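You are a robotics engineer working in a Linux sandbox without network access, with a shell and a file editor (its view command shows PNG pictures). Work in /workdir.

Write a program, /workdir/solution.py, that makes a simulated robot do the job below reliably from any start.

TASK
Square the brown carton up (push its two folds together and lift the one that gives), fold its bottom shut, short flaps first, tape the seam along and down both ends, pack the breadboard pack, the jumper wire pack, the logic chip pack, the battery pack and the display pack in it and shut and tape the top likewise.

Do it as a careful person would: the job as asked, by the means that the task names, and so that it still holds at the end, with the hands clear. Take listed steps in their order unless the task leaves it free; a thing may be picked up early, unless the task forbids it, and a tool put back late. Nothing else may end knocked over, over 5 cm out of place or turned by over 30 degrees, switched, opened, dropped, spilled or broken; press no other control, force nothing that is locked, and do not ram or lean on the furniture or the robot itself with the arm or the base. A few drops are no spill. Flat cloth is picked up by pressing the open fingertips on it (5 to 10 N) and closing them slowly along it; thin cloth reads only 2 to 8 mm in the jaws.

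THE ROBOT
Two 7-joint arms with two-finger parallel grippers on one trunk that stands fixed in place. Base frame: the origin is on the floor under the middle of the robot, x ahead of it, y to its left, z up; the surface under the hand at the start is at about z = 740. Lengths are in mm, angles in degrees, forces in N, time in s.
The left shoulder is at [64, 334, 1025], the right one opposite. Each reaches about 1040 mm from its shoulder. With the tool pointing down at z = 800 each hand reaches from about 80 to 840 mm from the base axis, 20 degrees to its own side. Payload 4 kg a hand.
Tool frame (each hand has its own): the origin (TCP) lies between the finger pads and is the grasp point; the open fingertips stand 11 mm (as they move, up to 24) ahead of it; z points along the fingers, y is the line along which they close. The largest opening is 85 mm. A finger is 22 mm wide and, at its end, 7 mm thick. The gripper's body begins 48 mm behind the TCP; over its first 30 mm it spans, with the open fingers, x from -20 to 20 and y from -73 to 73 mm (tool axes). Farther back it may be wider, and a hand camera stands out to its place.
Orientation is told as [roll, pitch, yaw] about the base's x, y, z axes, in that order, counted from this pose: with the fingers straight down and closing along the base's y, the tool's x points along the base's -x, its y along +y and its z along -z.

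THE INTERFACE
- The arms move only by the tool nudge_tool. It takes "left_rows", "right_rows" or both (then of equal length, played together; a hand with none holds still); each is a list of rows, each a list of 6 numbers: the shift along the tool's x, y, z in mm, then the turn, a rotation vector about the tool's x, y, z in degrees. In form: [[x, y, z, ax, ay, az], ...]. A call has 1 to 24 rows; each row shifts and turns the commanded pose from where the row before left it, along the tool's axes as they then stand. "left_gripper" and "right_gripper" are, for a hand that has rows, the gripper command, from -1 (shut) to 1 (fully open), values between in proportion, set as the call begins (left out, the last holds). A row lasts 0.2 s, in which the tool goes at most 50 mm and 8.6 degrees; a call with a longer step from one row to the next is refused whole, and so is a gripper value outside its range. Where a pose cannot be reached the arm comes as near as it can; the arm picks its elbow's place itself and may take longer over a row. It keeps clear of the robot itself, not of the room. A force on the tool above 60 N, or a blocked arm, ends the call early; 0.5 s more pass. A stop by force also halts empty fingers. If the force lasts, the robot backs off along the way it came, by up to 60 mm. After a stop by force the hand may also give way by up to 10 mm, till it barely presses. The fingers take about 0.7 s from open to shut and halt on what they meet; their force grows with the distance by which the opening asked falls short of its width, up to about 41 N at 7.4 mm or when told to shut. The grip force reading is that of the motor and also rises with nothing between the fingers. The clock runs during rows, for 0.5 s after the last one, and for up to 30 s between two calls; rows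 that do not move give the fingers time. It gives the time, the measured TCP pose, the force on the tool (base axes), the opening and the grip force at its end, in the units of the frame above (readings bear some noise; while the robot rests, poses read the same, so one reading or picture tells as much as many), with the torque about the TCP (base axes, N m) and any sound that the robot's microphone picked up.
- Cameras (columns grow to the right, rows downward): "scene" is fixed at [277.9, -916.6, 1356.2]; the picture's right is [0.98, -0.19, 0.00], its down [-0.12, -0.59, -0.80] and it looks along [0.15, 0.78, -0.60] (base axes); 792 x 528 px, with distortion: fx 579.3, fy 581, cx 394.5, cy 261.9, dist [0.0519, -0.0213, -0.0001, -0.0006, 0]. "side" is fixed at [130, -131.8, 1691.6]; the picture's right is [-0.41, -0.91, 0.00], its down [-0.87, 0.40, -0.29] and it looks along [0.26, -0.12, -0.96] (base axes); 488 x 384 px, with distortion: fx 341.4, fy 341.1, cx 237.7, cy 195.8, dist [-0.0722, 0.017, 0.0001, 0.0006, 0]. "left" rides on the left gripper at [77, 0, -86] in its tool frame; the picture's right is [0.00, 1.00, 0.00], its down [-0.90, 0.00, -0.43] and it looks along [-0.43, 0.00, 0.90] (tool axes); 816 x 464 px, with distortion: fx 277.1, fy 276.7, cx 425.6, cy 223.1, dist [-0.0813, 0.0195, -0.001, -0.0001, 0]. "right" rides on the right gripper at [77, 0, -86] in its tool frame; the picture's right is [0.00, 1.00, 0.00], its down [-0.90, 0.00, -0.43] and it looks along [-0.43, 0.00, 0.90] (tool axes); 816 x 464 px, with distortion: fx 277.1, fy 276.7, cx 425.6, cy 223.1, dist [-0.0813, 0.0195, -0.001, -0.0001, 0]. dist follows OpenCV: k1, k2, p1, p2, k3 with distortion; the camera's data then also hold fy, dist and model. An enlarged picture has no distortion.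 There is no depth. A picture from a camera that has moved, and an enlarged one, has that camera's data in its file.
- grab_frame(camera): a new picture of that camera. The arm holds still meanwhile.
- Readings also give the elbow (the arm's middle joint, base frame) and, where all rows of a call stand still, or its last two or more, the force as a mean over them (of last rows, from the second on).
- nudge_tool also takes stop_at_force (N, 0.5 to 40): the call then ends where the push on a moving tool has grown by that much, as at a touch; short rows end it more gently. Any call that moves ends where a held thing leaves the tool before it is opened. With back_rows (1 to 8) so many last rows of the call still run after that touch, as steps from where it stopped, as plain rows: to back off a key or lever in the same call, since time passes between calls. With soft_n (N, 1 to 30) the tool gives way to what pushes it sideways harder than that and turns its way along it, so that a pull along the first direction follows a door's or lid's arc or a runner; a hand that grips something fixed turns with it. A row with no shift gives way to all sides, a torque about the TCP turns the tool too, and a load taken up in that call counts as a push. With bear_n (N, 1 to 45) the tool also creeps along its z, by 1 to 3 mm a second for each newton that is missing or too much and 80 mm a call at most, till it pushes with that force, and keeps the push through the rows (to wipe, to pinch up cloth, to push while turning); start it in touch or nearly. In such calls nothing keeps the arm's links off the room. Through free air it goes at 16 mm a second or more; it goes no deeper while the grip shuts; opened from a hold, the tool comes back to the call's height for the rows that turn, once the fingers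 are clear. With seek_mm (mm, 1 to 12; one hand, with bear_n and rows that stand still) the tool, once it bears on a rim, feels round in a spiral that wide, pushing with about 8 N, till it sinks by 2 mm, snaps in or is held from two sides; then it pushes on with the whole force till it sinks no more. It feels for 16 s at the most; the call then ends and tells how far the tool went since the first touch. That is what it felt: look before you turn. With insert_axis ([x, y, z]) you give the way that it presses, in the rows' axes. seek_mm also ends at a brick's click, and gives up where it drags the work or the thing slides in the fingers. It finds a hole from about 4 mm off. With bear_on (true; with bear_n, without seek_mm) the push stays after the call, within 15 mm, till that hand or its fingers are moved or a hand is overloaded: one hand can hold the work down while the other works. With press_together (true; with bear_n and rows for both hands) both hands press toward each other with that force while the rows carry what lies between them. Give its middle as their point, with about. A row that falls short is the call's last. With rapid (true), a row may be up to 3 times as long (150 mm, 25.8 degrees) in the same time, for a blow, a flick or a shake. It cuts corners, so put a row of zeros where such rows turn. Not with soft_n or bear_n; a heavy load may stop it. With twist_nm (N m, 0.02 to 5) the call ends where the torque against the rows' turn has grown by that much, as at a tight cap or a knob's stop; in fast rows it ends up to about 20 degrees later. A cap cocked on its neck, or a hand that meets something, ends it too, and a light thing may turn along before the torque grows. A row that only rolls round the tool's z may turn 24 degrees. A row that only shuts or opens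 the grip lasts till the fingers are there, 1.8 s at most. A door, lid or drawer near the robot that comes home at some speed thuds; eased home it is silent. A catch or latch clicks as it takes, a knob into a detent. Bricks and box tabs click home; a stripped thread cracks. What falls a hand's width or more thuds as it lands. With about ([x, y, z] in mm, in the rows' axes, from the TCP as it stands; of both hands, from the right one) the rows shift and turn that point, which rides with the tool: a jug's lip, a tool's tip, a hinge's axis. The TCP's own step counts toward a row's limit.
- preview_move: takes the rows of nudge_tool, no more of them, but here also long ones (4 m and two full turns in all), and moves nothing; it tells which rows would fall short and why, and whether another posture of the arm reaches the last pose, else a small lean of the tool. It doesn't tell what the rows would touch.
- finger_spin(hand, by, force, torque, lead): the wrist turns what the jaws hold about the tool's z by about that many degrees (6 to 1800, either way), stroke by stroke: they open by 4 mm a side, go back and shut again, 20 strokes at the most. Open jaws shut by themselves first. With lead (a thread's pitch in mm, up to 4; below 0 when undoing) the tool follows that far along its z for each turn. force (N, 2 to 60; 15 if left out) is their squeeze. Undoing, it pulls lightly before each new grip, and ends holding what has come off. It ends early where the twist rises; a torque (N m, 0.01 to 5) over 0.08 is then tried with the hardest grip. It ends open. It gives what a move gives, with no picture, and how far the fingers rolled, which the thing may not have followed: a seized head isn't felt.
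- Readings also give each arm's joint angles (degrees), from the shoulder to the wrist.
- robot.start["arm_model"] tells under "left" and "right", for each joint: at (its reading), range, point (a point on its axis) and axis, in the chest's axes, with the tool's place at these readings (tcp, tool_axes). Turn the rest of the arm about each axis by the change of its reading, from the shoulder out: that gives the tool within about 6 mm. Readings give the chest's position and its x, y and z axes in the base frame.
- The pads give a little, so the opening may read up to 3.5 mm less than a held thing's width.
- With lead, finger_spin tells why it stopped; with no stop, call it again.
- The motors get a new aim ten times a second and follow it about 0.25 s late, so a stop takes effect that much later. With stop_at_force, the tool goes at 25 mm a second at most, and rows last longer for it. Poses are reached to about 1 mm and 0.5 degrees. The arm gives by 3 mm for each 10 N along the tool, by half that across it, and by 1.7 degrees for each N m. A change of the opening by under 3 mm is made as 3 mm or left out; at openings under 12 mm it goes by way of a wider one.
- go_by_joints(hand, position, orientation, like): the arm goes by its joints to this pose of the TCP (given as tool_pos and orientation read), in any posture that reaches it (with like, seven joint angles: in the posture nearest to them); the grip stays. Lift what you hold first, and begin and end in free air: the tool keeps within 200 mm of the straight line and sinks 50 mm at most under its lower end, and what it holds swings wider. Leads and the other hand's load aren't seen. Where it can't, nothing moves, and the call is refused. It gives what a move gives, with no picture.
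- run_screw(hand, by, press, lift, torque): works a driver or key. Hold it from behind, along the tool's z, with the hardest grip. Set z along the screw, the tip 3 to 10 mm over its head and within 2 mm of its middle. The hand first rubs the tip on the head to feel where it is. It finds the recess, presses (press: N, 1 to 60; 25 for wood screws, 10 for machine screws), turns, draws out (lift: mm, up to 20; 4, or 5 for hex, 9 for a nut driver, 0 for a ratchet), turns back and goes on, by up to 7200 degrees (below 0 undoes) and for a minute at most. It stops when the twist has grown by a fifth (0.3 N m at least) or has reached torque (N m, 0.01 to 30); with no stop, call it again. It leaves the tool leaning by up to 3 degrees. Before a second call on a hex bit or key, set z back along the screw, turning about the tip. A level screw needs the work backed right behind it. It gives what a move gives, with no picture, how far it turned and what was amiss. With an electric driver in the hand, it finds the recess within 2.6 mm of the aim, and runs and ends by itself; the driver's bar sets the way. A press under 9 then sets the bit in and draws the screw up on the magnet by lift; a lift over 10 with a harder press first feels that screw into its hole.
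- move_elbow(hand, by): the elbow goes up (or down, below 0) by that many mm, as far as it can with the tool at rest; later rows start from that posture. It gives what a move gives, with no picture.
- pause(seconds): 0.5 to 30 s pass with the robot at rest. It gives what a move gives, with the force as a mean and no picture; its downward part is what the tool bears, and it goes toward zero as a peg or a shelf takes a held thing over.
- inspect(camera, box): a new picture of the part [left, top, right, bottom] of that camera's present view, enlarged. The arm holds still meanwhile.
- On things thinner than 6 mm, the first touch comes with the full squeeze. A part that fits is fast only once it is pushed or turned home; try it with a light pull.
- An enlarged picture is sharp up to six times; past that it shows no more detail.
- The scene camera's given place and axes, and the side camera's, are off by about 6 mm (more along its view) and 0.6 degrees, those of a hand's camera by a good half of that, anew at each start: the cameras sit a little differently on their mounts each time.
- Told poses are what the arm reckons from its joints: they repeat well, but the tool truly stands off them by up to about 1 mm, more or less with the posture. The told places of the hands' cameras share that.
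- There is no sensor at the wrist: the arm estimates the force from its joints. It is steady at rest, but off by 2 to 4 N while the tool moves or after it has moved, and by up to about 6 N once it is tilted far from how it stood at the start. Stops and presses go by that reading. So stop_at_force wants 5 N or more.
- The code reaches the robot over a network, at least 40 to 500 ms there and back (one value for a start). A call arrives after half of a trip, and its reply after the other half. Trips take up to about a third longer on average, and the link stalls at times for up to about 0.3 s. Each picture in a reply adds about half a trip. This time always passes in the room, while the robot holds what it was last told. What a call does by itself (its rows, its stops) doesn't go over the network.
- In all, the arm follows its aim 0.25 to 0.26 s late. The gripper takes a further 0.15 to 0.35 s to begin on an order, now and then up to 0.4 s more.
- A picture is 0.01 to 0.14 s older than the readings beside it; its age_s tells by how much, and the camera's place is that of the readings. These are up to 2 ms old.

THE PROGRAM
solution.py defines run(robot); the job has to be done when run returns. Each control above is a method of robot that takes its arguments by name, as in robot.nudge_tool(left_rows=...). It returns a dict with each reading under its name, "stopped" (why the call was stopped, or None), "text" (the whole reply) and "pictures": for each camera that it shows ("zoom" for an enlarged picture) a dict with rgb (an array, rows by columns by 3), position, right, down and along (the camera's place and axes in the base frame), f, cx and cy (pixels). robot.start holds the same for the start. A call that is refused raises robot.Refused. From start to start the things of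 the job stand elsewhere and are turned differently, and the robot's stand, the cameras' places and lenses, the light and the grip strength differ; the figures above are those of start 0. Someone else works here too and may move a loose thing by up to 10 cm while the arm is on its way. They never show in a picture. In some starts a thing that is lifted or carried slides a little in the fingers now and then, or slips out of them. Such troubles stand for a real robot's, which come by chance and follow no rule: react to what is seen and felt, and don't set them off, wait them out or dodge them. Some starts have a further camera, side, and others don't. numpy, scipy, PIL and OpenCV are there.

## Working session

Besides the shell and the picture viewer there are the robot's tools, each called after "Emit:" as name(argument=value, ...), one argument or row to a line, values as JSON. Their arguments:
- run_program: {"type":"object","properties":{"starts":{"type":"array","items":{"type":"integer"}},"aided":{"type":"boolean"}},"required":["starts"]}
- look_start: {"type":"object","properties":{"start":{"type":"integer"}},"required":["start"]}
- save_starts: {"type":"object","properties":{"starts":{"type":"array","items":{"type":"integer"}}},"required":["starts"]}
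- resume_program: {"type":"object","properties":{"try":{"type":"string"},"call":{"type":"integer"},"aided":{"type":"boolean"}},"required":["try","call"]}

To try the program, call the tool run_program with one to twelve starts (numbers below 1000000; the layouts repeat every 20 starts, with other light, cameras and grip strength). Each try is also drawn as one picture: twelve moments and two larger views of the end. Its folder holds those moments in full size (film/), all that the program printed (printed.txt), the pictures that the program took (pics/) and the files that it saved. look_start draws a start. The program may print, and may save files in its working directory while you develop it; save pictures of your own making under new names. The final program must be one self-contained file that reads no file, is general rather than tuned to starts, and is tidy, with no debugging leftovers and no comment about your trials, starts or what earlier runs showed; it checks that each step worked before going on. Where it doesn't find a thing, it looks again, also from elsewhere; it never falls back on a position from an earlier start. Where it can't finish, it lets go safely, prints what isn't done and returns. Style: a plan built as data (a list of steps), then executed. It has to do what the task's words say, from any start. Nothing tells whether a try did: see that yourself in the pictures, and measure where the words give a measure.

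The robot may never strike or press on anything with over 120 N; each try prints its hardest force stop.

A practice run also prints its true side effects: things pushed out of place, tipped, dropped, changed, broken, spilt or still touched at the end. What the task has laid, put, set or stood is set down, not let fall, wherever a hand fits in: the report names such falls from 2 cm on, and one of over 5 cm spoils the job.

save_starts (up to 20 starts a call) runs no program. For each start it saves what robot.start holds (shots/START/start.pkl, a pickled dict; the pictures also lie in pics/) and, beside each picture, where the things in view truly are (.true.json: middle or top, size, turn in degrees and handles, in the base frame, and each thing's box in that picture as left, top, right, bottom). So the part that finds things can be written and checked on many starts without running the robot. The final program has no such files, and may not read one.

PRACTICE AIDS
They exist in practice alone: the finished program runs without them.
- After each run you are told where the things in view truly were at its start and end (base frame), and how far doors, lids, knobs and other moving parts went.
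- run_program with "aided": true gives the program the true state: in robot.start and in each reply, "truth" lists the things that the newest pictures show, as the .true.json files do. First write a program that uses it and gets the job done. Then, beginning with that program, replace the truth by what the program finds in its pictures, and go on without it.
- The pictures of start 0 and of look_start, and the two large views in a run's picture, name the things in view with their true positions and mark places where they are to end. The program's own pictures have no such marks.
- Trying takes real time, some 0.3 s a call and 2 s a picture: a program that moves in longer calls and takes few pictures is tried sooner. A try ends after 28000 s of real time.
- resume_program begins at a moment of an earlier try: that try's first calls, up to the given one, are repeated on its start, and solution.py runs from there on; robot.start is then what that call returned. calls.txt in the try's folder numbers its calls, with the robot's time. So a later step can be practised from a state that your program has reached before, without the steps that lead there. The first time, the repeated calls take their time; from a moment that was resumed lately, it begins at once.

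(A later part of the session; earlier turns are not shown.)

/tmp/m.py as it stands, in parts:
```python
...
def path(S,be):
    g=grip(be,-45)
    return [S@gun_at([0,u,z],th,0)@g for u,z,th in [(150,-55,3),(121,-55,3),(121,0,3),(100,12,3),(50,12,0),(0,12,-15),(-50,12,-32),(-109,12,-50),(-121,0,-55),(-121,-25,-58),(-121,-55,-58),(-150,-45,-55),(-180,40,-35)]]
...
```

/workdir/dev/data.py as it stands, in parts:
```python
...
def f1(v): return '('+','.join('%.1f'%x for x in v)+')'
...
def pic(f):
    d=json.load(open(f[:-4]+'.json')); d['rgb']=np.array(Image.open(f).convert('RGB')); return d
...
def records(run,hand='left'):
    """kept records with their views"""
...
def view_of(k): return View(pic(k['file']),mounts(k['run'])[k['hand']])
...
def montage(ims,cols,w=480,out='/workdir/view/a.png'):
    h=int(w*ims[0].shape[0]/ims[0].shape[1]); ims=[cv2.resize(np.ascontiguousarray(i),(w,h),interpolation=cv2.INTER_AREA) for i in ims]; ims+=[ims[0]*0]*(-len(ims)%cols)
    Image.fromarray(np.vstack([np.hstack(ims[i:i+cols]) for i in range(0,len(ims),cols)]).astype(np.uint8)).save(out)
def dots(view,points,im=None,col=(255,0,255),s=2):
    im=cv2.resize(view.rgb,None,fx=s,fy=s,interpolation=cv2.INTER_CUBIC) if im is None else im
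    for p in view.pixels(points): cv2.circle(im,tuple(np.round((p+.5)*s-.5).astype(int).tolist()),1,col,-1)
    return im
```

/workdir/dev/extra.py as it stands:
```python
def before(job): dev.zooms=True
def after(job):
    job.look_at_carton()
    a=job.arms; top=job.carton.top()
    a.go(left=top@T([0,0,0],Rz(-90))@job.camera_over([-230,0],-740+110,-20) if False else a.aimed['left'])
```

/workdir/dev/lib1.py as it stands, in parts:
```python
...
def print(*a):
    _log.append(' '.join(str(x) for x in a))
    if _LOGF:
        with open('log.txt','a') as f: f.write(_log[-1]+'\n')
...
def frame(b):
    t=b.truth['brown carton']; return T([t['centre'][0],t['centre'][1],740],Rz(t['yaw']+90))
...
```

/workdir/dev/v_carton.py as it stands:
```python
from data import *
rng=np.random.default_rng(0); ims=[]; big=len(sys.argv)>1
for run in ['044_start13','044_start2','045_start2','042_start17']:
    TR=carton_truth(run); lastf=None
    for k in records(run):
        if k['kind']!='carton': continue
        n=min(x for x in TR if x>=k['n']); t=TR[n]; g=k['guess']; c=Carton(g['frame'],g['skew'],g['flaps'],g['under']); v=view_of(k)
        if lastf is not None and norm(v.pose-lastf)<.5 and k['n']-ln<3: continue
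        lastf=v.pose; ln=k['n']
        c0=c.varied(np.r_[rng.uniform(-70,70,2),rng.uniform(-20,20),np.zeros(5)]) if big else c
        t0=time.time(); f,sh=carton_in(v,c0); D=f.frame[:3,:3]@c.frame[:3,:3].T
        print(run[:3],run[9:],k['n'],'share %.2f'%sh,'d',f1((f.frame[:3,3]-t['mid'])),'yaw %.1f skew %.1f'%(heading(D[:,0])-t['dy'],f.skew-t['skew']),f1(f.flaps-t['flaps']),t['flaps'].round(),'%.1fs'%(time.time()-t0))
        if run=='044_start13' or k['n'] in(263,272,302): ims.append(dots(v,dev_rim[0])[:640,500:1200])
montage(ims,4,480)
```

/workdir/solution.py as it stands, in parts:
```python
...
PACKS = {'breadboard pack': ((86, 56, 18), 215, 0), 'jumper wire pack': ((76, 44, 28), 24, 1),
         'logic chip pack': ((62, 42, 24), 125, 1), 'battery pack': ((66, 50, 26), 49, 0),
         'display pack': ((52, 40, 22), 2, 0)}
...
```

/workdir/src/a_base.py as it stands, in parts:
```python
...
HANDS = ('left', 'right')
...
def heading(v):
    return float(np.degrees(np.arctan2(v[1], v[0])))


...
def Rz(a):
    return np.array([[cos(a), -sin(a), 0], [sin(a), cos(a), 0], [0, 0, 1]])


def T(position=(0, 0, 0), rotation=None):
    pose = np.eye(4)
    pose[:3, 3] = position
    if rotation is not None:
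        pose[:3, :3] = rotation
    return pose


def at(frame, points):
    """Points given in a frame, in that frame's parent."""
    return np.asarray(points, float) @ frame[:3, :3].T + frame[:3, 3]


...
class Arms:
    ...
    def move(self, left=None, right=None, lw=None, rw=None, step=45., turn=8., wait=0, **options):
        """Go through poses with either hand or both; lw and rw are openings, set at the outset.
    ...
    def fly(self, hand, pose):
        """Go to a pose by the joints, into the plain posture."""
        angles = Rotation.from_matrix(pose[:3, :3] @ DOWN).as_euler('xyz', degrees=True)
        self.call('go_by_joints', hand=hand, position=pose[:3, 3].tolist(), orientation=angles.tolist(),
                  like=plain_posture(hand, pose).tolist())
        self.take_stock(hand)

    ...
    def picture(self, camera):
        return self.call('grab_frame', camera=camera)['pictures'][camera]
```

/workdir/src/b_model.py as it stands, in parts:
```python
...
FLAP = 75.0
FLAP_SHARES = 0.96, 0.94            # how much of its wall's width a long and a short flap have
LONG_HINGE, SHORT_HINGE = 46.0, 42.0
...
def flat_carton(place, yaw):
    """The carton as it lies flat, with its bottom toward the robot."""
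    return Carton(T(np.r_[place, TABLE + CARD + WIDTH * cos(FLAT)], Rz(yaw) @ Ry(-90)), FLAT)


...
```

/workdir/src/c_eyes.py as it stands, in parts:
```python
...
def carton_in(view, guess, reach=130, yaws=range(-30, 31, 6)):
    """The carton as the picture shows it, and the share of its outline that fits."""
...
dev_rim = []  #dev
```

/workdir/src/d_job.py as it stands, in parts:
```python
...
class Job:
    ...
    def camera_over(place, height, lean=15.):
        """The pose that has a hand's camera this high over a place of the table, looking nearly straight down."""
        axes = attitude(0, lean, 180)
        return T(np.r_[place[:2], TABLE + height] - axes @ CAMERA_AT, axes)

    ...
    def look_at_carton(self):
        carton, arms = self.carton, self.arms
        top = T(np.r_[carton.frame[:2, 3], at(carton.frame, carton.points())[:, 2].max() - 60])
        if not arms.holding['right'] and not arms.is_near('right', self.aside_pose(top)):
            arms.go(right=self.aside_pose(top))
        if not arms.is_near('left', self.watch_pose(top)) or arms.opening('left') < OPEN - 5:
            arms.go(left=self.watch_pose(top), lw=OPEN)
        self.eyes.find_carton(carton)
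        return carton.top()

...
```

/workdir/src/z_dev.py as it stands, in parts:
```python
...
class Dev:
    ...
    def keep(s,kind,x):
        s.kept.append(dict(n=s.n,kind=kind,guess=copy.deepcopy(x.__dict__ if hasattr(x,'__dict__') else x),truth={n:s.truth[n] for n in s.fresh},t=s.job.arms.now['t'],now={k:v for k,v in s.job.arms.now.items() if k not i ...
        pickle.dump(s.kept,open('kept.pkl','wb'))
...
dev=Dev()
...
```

```bash
cd /workdir && sed -i 's/^FLAP_SHARES = 0.96, 0.94 /FLAP_SHARES = 0.95, 0.94 /' src/b_model.py && ./py dev/v_carton.py big | cut -c1-110
cat > dev/v_flat.py <<'E'
from data import *
ims=[]
for run in sorted(os.path.basename(d) for d in glob.glob('/workdir/runs/044*')):
    R=records(run); RR=records(run,'right')
    t=[k for k in R+RR if 'brown carton' in k['truth']][0]['truth']['brown carton']; F=T([*t['centre'][:2],740],Rz(t['yaw']+90)); mid=at(F,[0,-76.4,0])
    for k in [R[1],RR[1]]+[k for k in R if k['kind']=='flat']:
        v=view_of(k); t0=time.time(); f,sh=carton_in(v,flat_carton([450,-270],0),250,range(-48,49,6))
        print(run[9:],k['hand'],k['kind'],'%.2f'%sh,f1(F[:3,:3].T@(f.frame[:3,3]-mid)),'%.1f %.1f'%(heading(f.frame[:3,1])-180-t['yaw'],f.skew),'%.1fs'%(time.time()-t0))
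        if k['kind']=='flat': ims.append(dots(v,dev_rim[0])[:700,300:1400])
montage(ims[:4],2,900)
E
./py dev/v_flat.py
```

```text
044 13 43 share 0.90 d (0.3,10.8,-1.2) yaw 0.1 skew -9.5 (-0.0,-7.0,0.0,0.0) [ 0.  0.  0. -0.] 0.1s
044 13 55 share 0.79 d (0.3,-0.8,0.0) yaw 0.0 skew 0.1 (-0.8,0.0,-0.0,0.0) [ 1.  0. -0. -0.] 0.1s
044 13 65 share 0.85 d (0.1,-0.9,0.0) yaw 0.2 skew -0.3 (-0.4,-0.0,0.1,7.9) [ 1.  0. 75. 74.] 0.1s
044 13 74 share 0.87 d (-0.3,-0.5,0.0) yaw -0.1 skew -0.2 (-0.0,-0.6,0.7,2.2) [ 1. -0. 75. 74.] 0.1s
044 13 101 share 0.84 d (-0.1,-0.4,0.0) yaw 0.4 skew -0.4 (-1.0,-0.8,-0.8,-0.8) [52. 52. 89. 89.] 0.1s
044 13 137 share 0.80 d (-0.4,-0.7,0.0) yaw 0.1 skew 0.0 (-0.3,-0.1,-0.0,0.0) [90. 90. 90. 90.] 0.1s
044 13 151 share 0.75 d (-0.1,-2.3,2.1) yaw -0.3 skew 2.2 (0.1,0.1,0.1,0.0) [90. 90. 90. 90.] 0.1s
044 13 165 share 0.79 d (-0.9,-0.2,0.6) yaw -0.0 skew 0.1 (0.5,-0.7,0.2,0.0) [-0.  1.  0. -0.] 0.1s
044 13 174 share 0.97 d (-0.8,-0.4,0.0) yaw -0.1 skew 0.3 (-0.0,-0.3,0.0,0.0) [-0. -0.  0. -0.] 0.1s
044 2 42 share 0.88 d (2.1,15.8,-1.5) yaw 0.0 skew -10.8 (-0.0,-8.1,-0.0,0.0) [0. 0. 0. 0.] 0.1s
044 2 54 share 0.73 d (2.4,3.1,0.0) yaw 0.0 skew 0.1 (-0.6,0.0,-0.6,1.3) [ 1.  0. -0.  0.] 0.1s
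044 2 64 share 0.76 d (1.4,2.0,0.0) yaw 0.2 skew -0.1 (-0.0,-0.0,0.1,4.8) [ 1.  0. 74. 75.] 0.1s
044 2 73 share 0.86 d (2.3,1.9,0.0) yaw -0.3 skew 0.4 (-0.0,0.2,0.1,2.1) [ 1. -0. 74. 74.] 0.1s
044 2 101 share 0.87 d (2.1,2.4,0.0) yaw 0.2 skew -0.2 (-0.1,-0.4,-0.3,-0.3) [52. 52. 88. 88.] 0.1s
044 2 138 share 0.75 d (1.5,1.7,0.0) yaw 0.1 skew -0.3 (-0.3,-0.2,0.0,0.0) [90. 90. 90. 90.] 0.1s
044 2 152 share 0.84 d (1.7,-0.7,1.4) yaw -0.3 skew 3.5 (-0.0,0.1,0.0,0.0) [90. 90. 90. 90.] 0.1s
044 2 166 share 0.86 d (0.8,2.4,0.8) yaw 0.1 skew 0.0 (-0.1,0.1,1.3,0.0) [ 0.  1.  0. -0.] 0.1s
044 2 175 share 0.94 d (1.7,1.8,0.8) yaw 0.0 skew 0.2 (-0.0,-0.2,0.6,0.0) [ 0. -0.  0. -0.] 0.1s
045 2 251 share 0.94 d (1.6,2.4,0.8) yaw -0.1 skew 0.4 (0.0,-0.3,0.0,0.5) [0. 0. 0. 1.] 0.1s
045 2 252 share 0.93 d (1.6,1.5,0.8) yaw 0.0 skew 0.4 (-0.0,-0.0,0.7,0.0) [0. 0. 0. 1.] 0.1s
045 2 263 share 0.88 d (1.7,1.9,0.8) yaw -0.1 skew 0.3 (0.0,0.0,2.6,2.5) [ 0.  0. 59. 59.] 0.1s
045 2 272 share 0.88 d (1.8,1.7,0.8) yaw 0.0 skew 0.1 (0.0,0.2,0.2,0.1) [ 0. -0. 59. 59.] 0.1s
045 2 302 share 0.93 d (1.6,2.4,0.8) yaw -0.1 skew 0.0 (0.2,-0.2,0.1,0.1) [51. 51. 88. 88.] 0.1s
045 2 341 share 0.68 d (2.7,2.5,0.8) yaw 0.4 skew 0.2 (-0.3,-0.2,-0.0,0.0) [90. 90. 90. 90.] 0.1s
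042 17 19 share 0.66 d (-1.7,6.3,-1.6) yaw -0.0 skew -5.7 (-0.0,-7.0,-0.0,0.0) [ 0.  0.  0. -0.] 0.2s
042 17 31 share 0.89 d (-1.7,-0.7,0.0) yaw -0.2 skew 0.5 (-0.6,0.0,0.0,-0.0) [ 0.  0. -0. -0.] 0.1s
042 17 39 share 0.75 d (-1.5,-1.1,0.0) yaw 0.3 skew 0.2 (-0.7,0.3,0.0,0.0) [ 0. -0. -0. -0.] 0.1s
042 17 48 share 0.76 d (-2.9,0.0,0.0) yaw 0.1 skew -0.2 (0.8,-1.0,0.0,6.4) [-1. -1. 75. 74.] 0.1s
042 17 56 share 0.78 d (-2.2,-0.0,0.0) yaw 0.2 skew -0.6 (-0.0,-0.8,0.4,2.6) [-1. -0. 75. 74.] 0.1s
042 17 84 share 0.88 d (-2.6,-0.7,0.0) yaw 0.1 skew -0.3 (-0.8,-0.4,-0.8,-0.8) [52. 52. 89. 89.] 0.1s
0 left survey 0.80 (-1.6,-2.0,4.8) 0.1 -87.8 0.2s
0 right survey 0.82 (5.0,2.4,7.8) -0.1 -85.5 0.1s
0 left flat 0.61 (-1.5,-0.7,4.3) 0.1 -88.1 0.3s
11 left survey 0.83 (-2.4,1.8,4.8) -0.8 -87.7 0.1s
11 right survey 0.95 (-2.4,4.4,7.4) -0.1 -85.8 0.1s
13 left survey 0.75 (-0.8,1.6,5.3) 0.3 -87.3 0.2s
13 right survey 0.68 (1.2,7.2,4.0) 0.6 -88.4 0.2s
13 left flat 0.67 (-1.0,2.6,6.9) 0.3 -86.1 0.2s
17 left survey 0.84 (-0.2,1.7,5.3) 0.7 -87.3 0.3s
17 right survey 0.77 (1.4,7.1,4.6) 0.6 -87.9 0.2s
17 left flat 0.66 (-1.7,3.3,6.3) 0.4 -86.6 0.3s
19 left survey 0.75 (-2.7,-1.7,5.4) -0.1 -87.3 0.2s
19 right survey 0.86 (1.6,3.3,6.6) -0.4 -86.4 0.2s
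19 left flat 0.58 (-3.0,0.3,6.4) -0.1 -86.5 0.2s
2 left survey 0.83 (-0.4,6.0,7.4) -0.0 -85.8 0.2s
2 right survey 0.64 (6.1,6.9,9.3) 0.0 -84.4 0.2s
2 left flat 0.70 (-0.1,5.3,6.0) -0.1 -86.9 0.2s
4 left survey 0.85 (-2.1,2.1,5.4) 0.8 -87.3 0.2s
4 right survey 0.84 (3.7,0.3,7.9) 0.6 -85.4 0.2s
4 left flat 0.72 (-2.6,4.8,7.0) 0.4 -86.1 0.2s
5 left survey 0.84 (-0.4,2.4,6.2) -0.1 -86.7 0.2s
5 right survey 0.95 (-3.3,2.3,6.4) -0.1 -86.5 0.2s
5 left flat 0.69 (-0.4,3.4,3.8) -0.3 -88.5 0.3s
7 left survey 0.84 (3.1,-0.5,5.2) 0.0 -87.5 0.2s
7 right survey 0.84 (0.6,1.8,7.7) 0.0 -85.6 0.2s
7 left flat 0.64 (1.2,1.6,6.7) -0.3 -86.3 0.3s
8 left survey 0.81 (2.8,2.3,5.9) 0.1 -86.9 0.3s
8 right survey 0.85 (-1.3,4.3,5.3) 0.2 -87.4 0.2s
8 left flat 0.71 (2.6,3.0,6.5) 0.1 -86.5 0.2s
```

View /workdir/view/a.png

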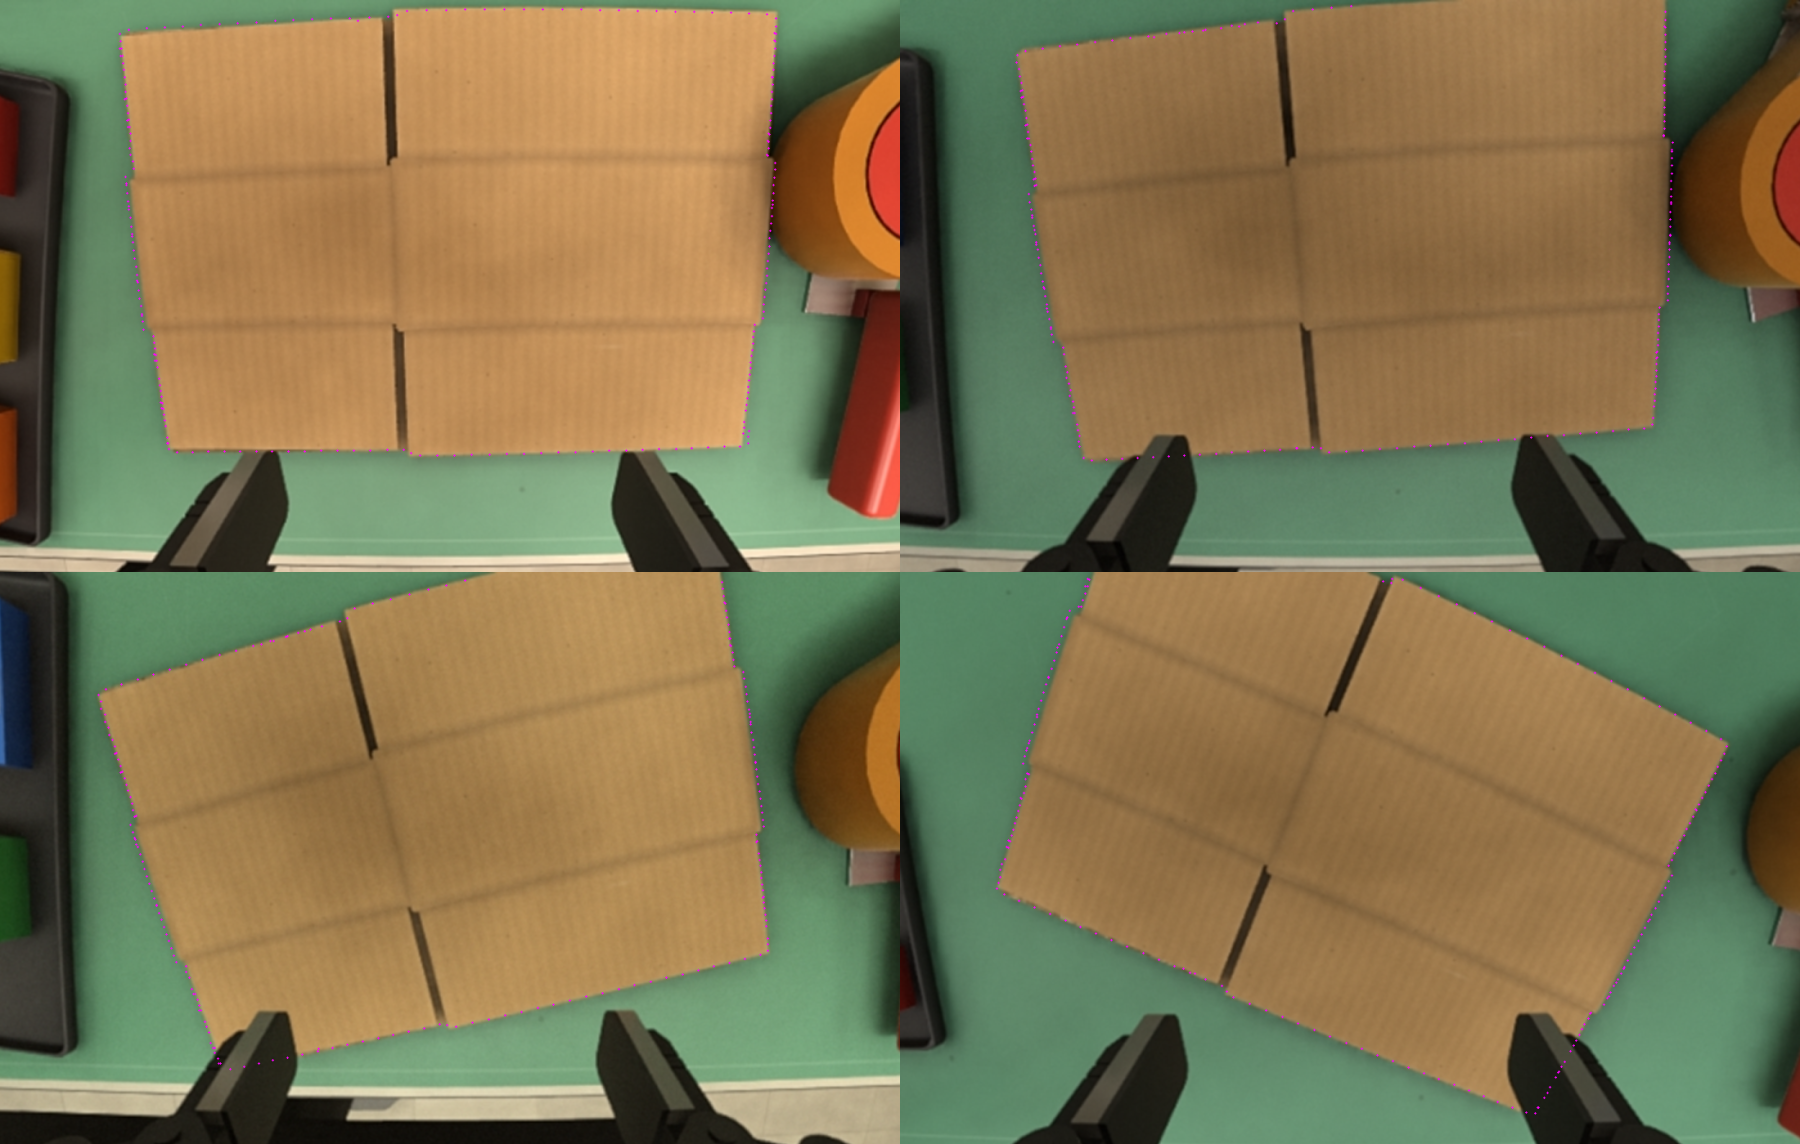

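```bash
cd /workdir; cat > /tmp/t.py <<'E'
from data import *
R=[k for k in records('045_start2') if 'pack' in k['kind']]
ims=[pic(k['file'])['rgb'] for k in [R[i] for i in (0,1,2,3,4,5,10,11,12,13,20,21)]]
ims+=[pic(k['file'])['rgb'] for s in (4,5,8,19) for k in records('044_start%d'%s) if k['kind']=='packs']
montage(ims,4,480)
E
./py /tmp/t.py
```

```text
(no output)
```

View /workdir/view/a.png

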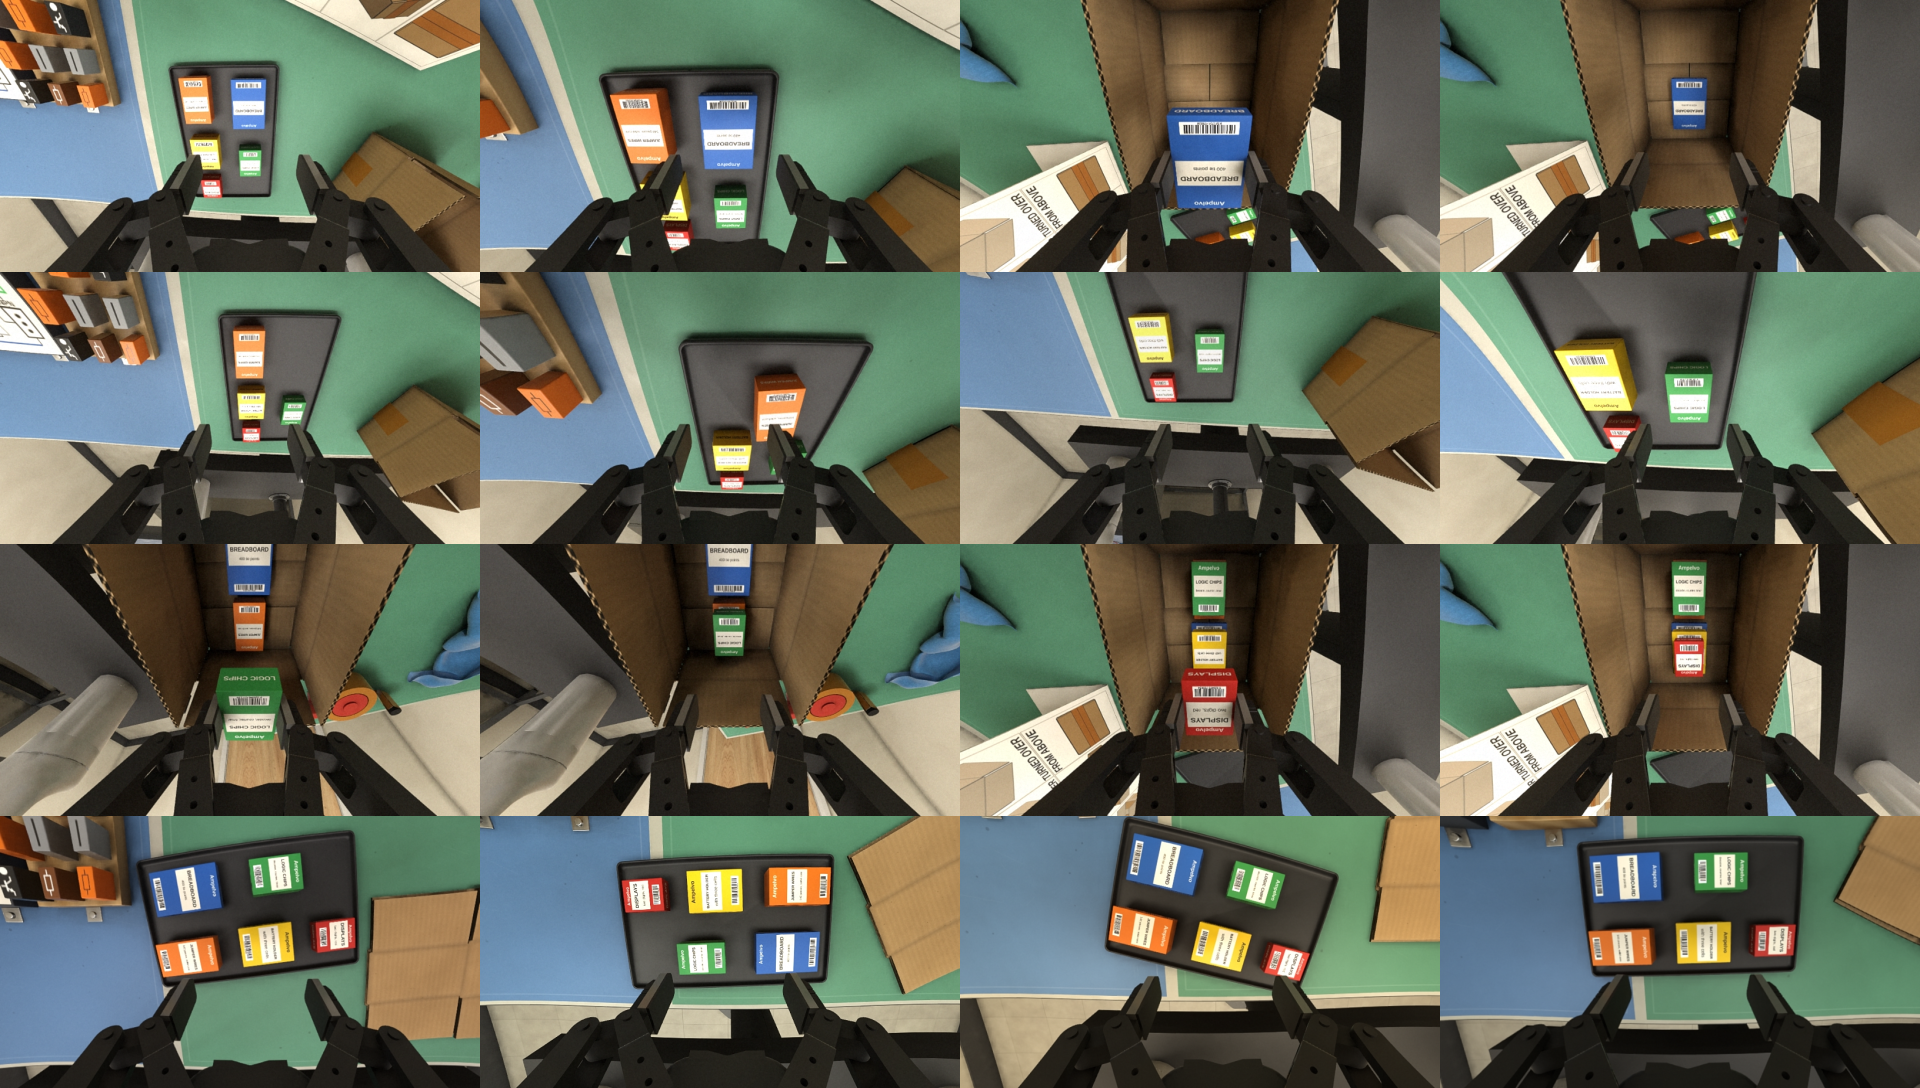

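```bash
cd /workdir && rm -f dev/extra.py; sed -i 's/at(carton.frame, carton.points())\[:, 2\].max()/carton.highest()/' src/d_job.py; cat > dev/m4.py <<'E'
def main(job):
    a=job.arms
    a.fly('right',job.camera_over([520,-560],420)); a.fly('left',job.camera_over([480,-130],420))
    for h in HANDS: a.picture(h); dev.keep('survey',h)
    Tr=dev.truth
    a.move(left=job.camera_over(np.mean([Tr[n]['centre'] for n in PACKS if n in Tr],0),230)); a.picture('left'); dev.keep('packs',0)
E
./build dev/m4.py
```

```text
(no output)
```

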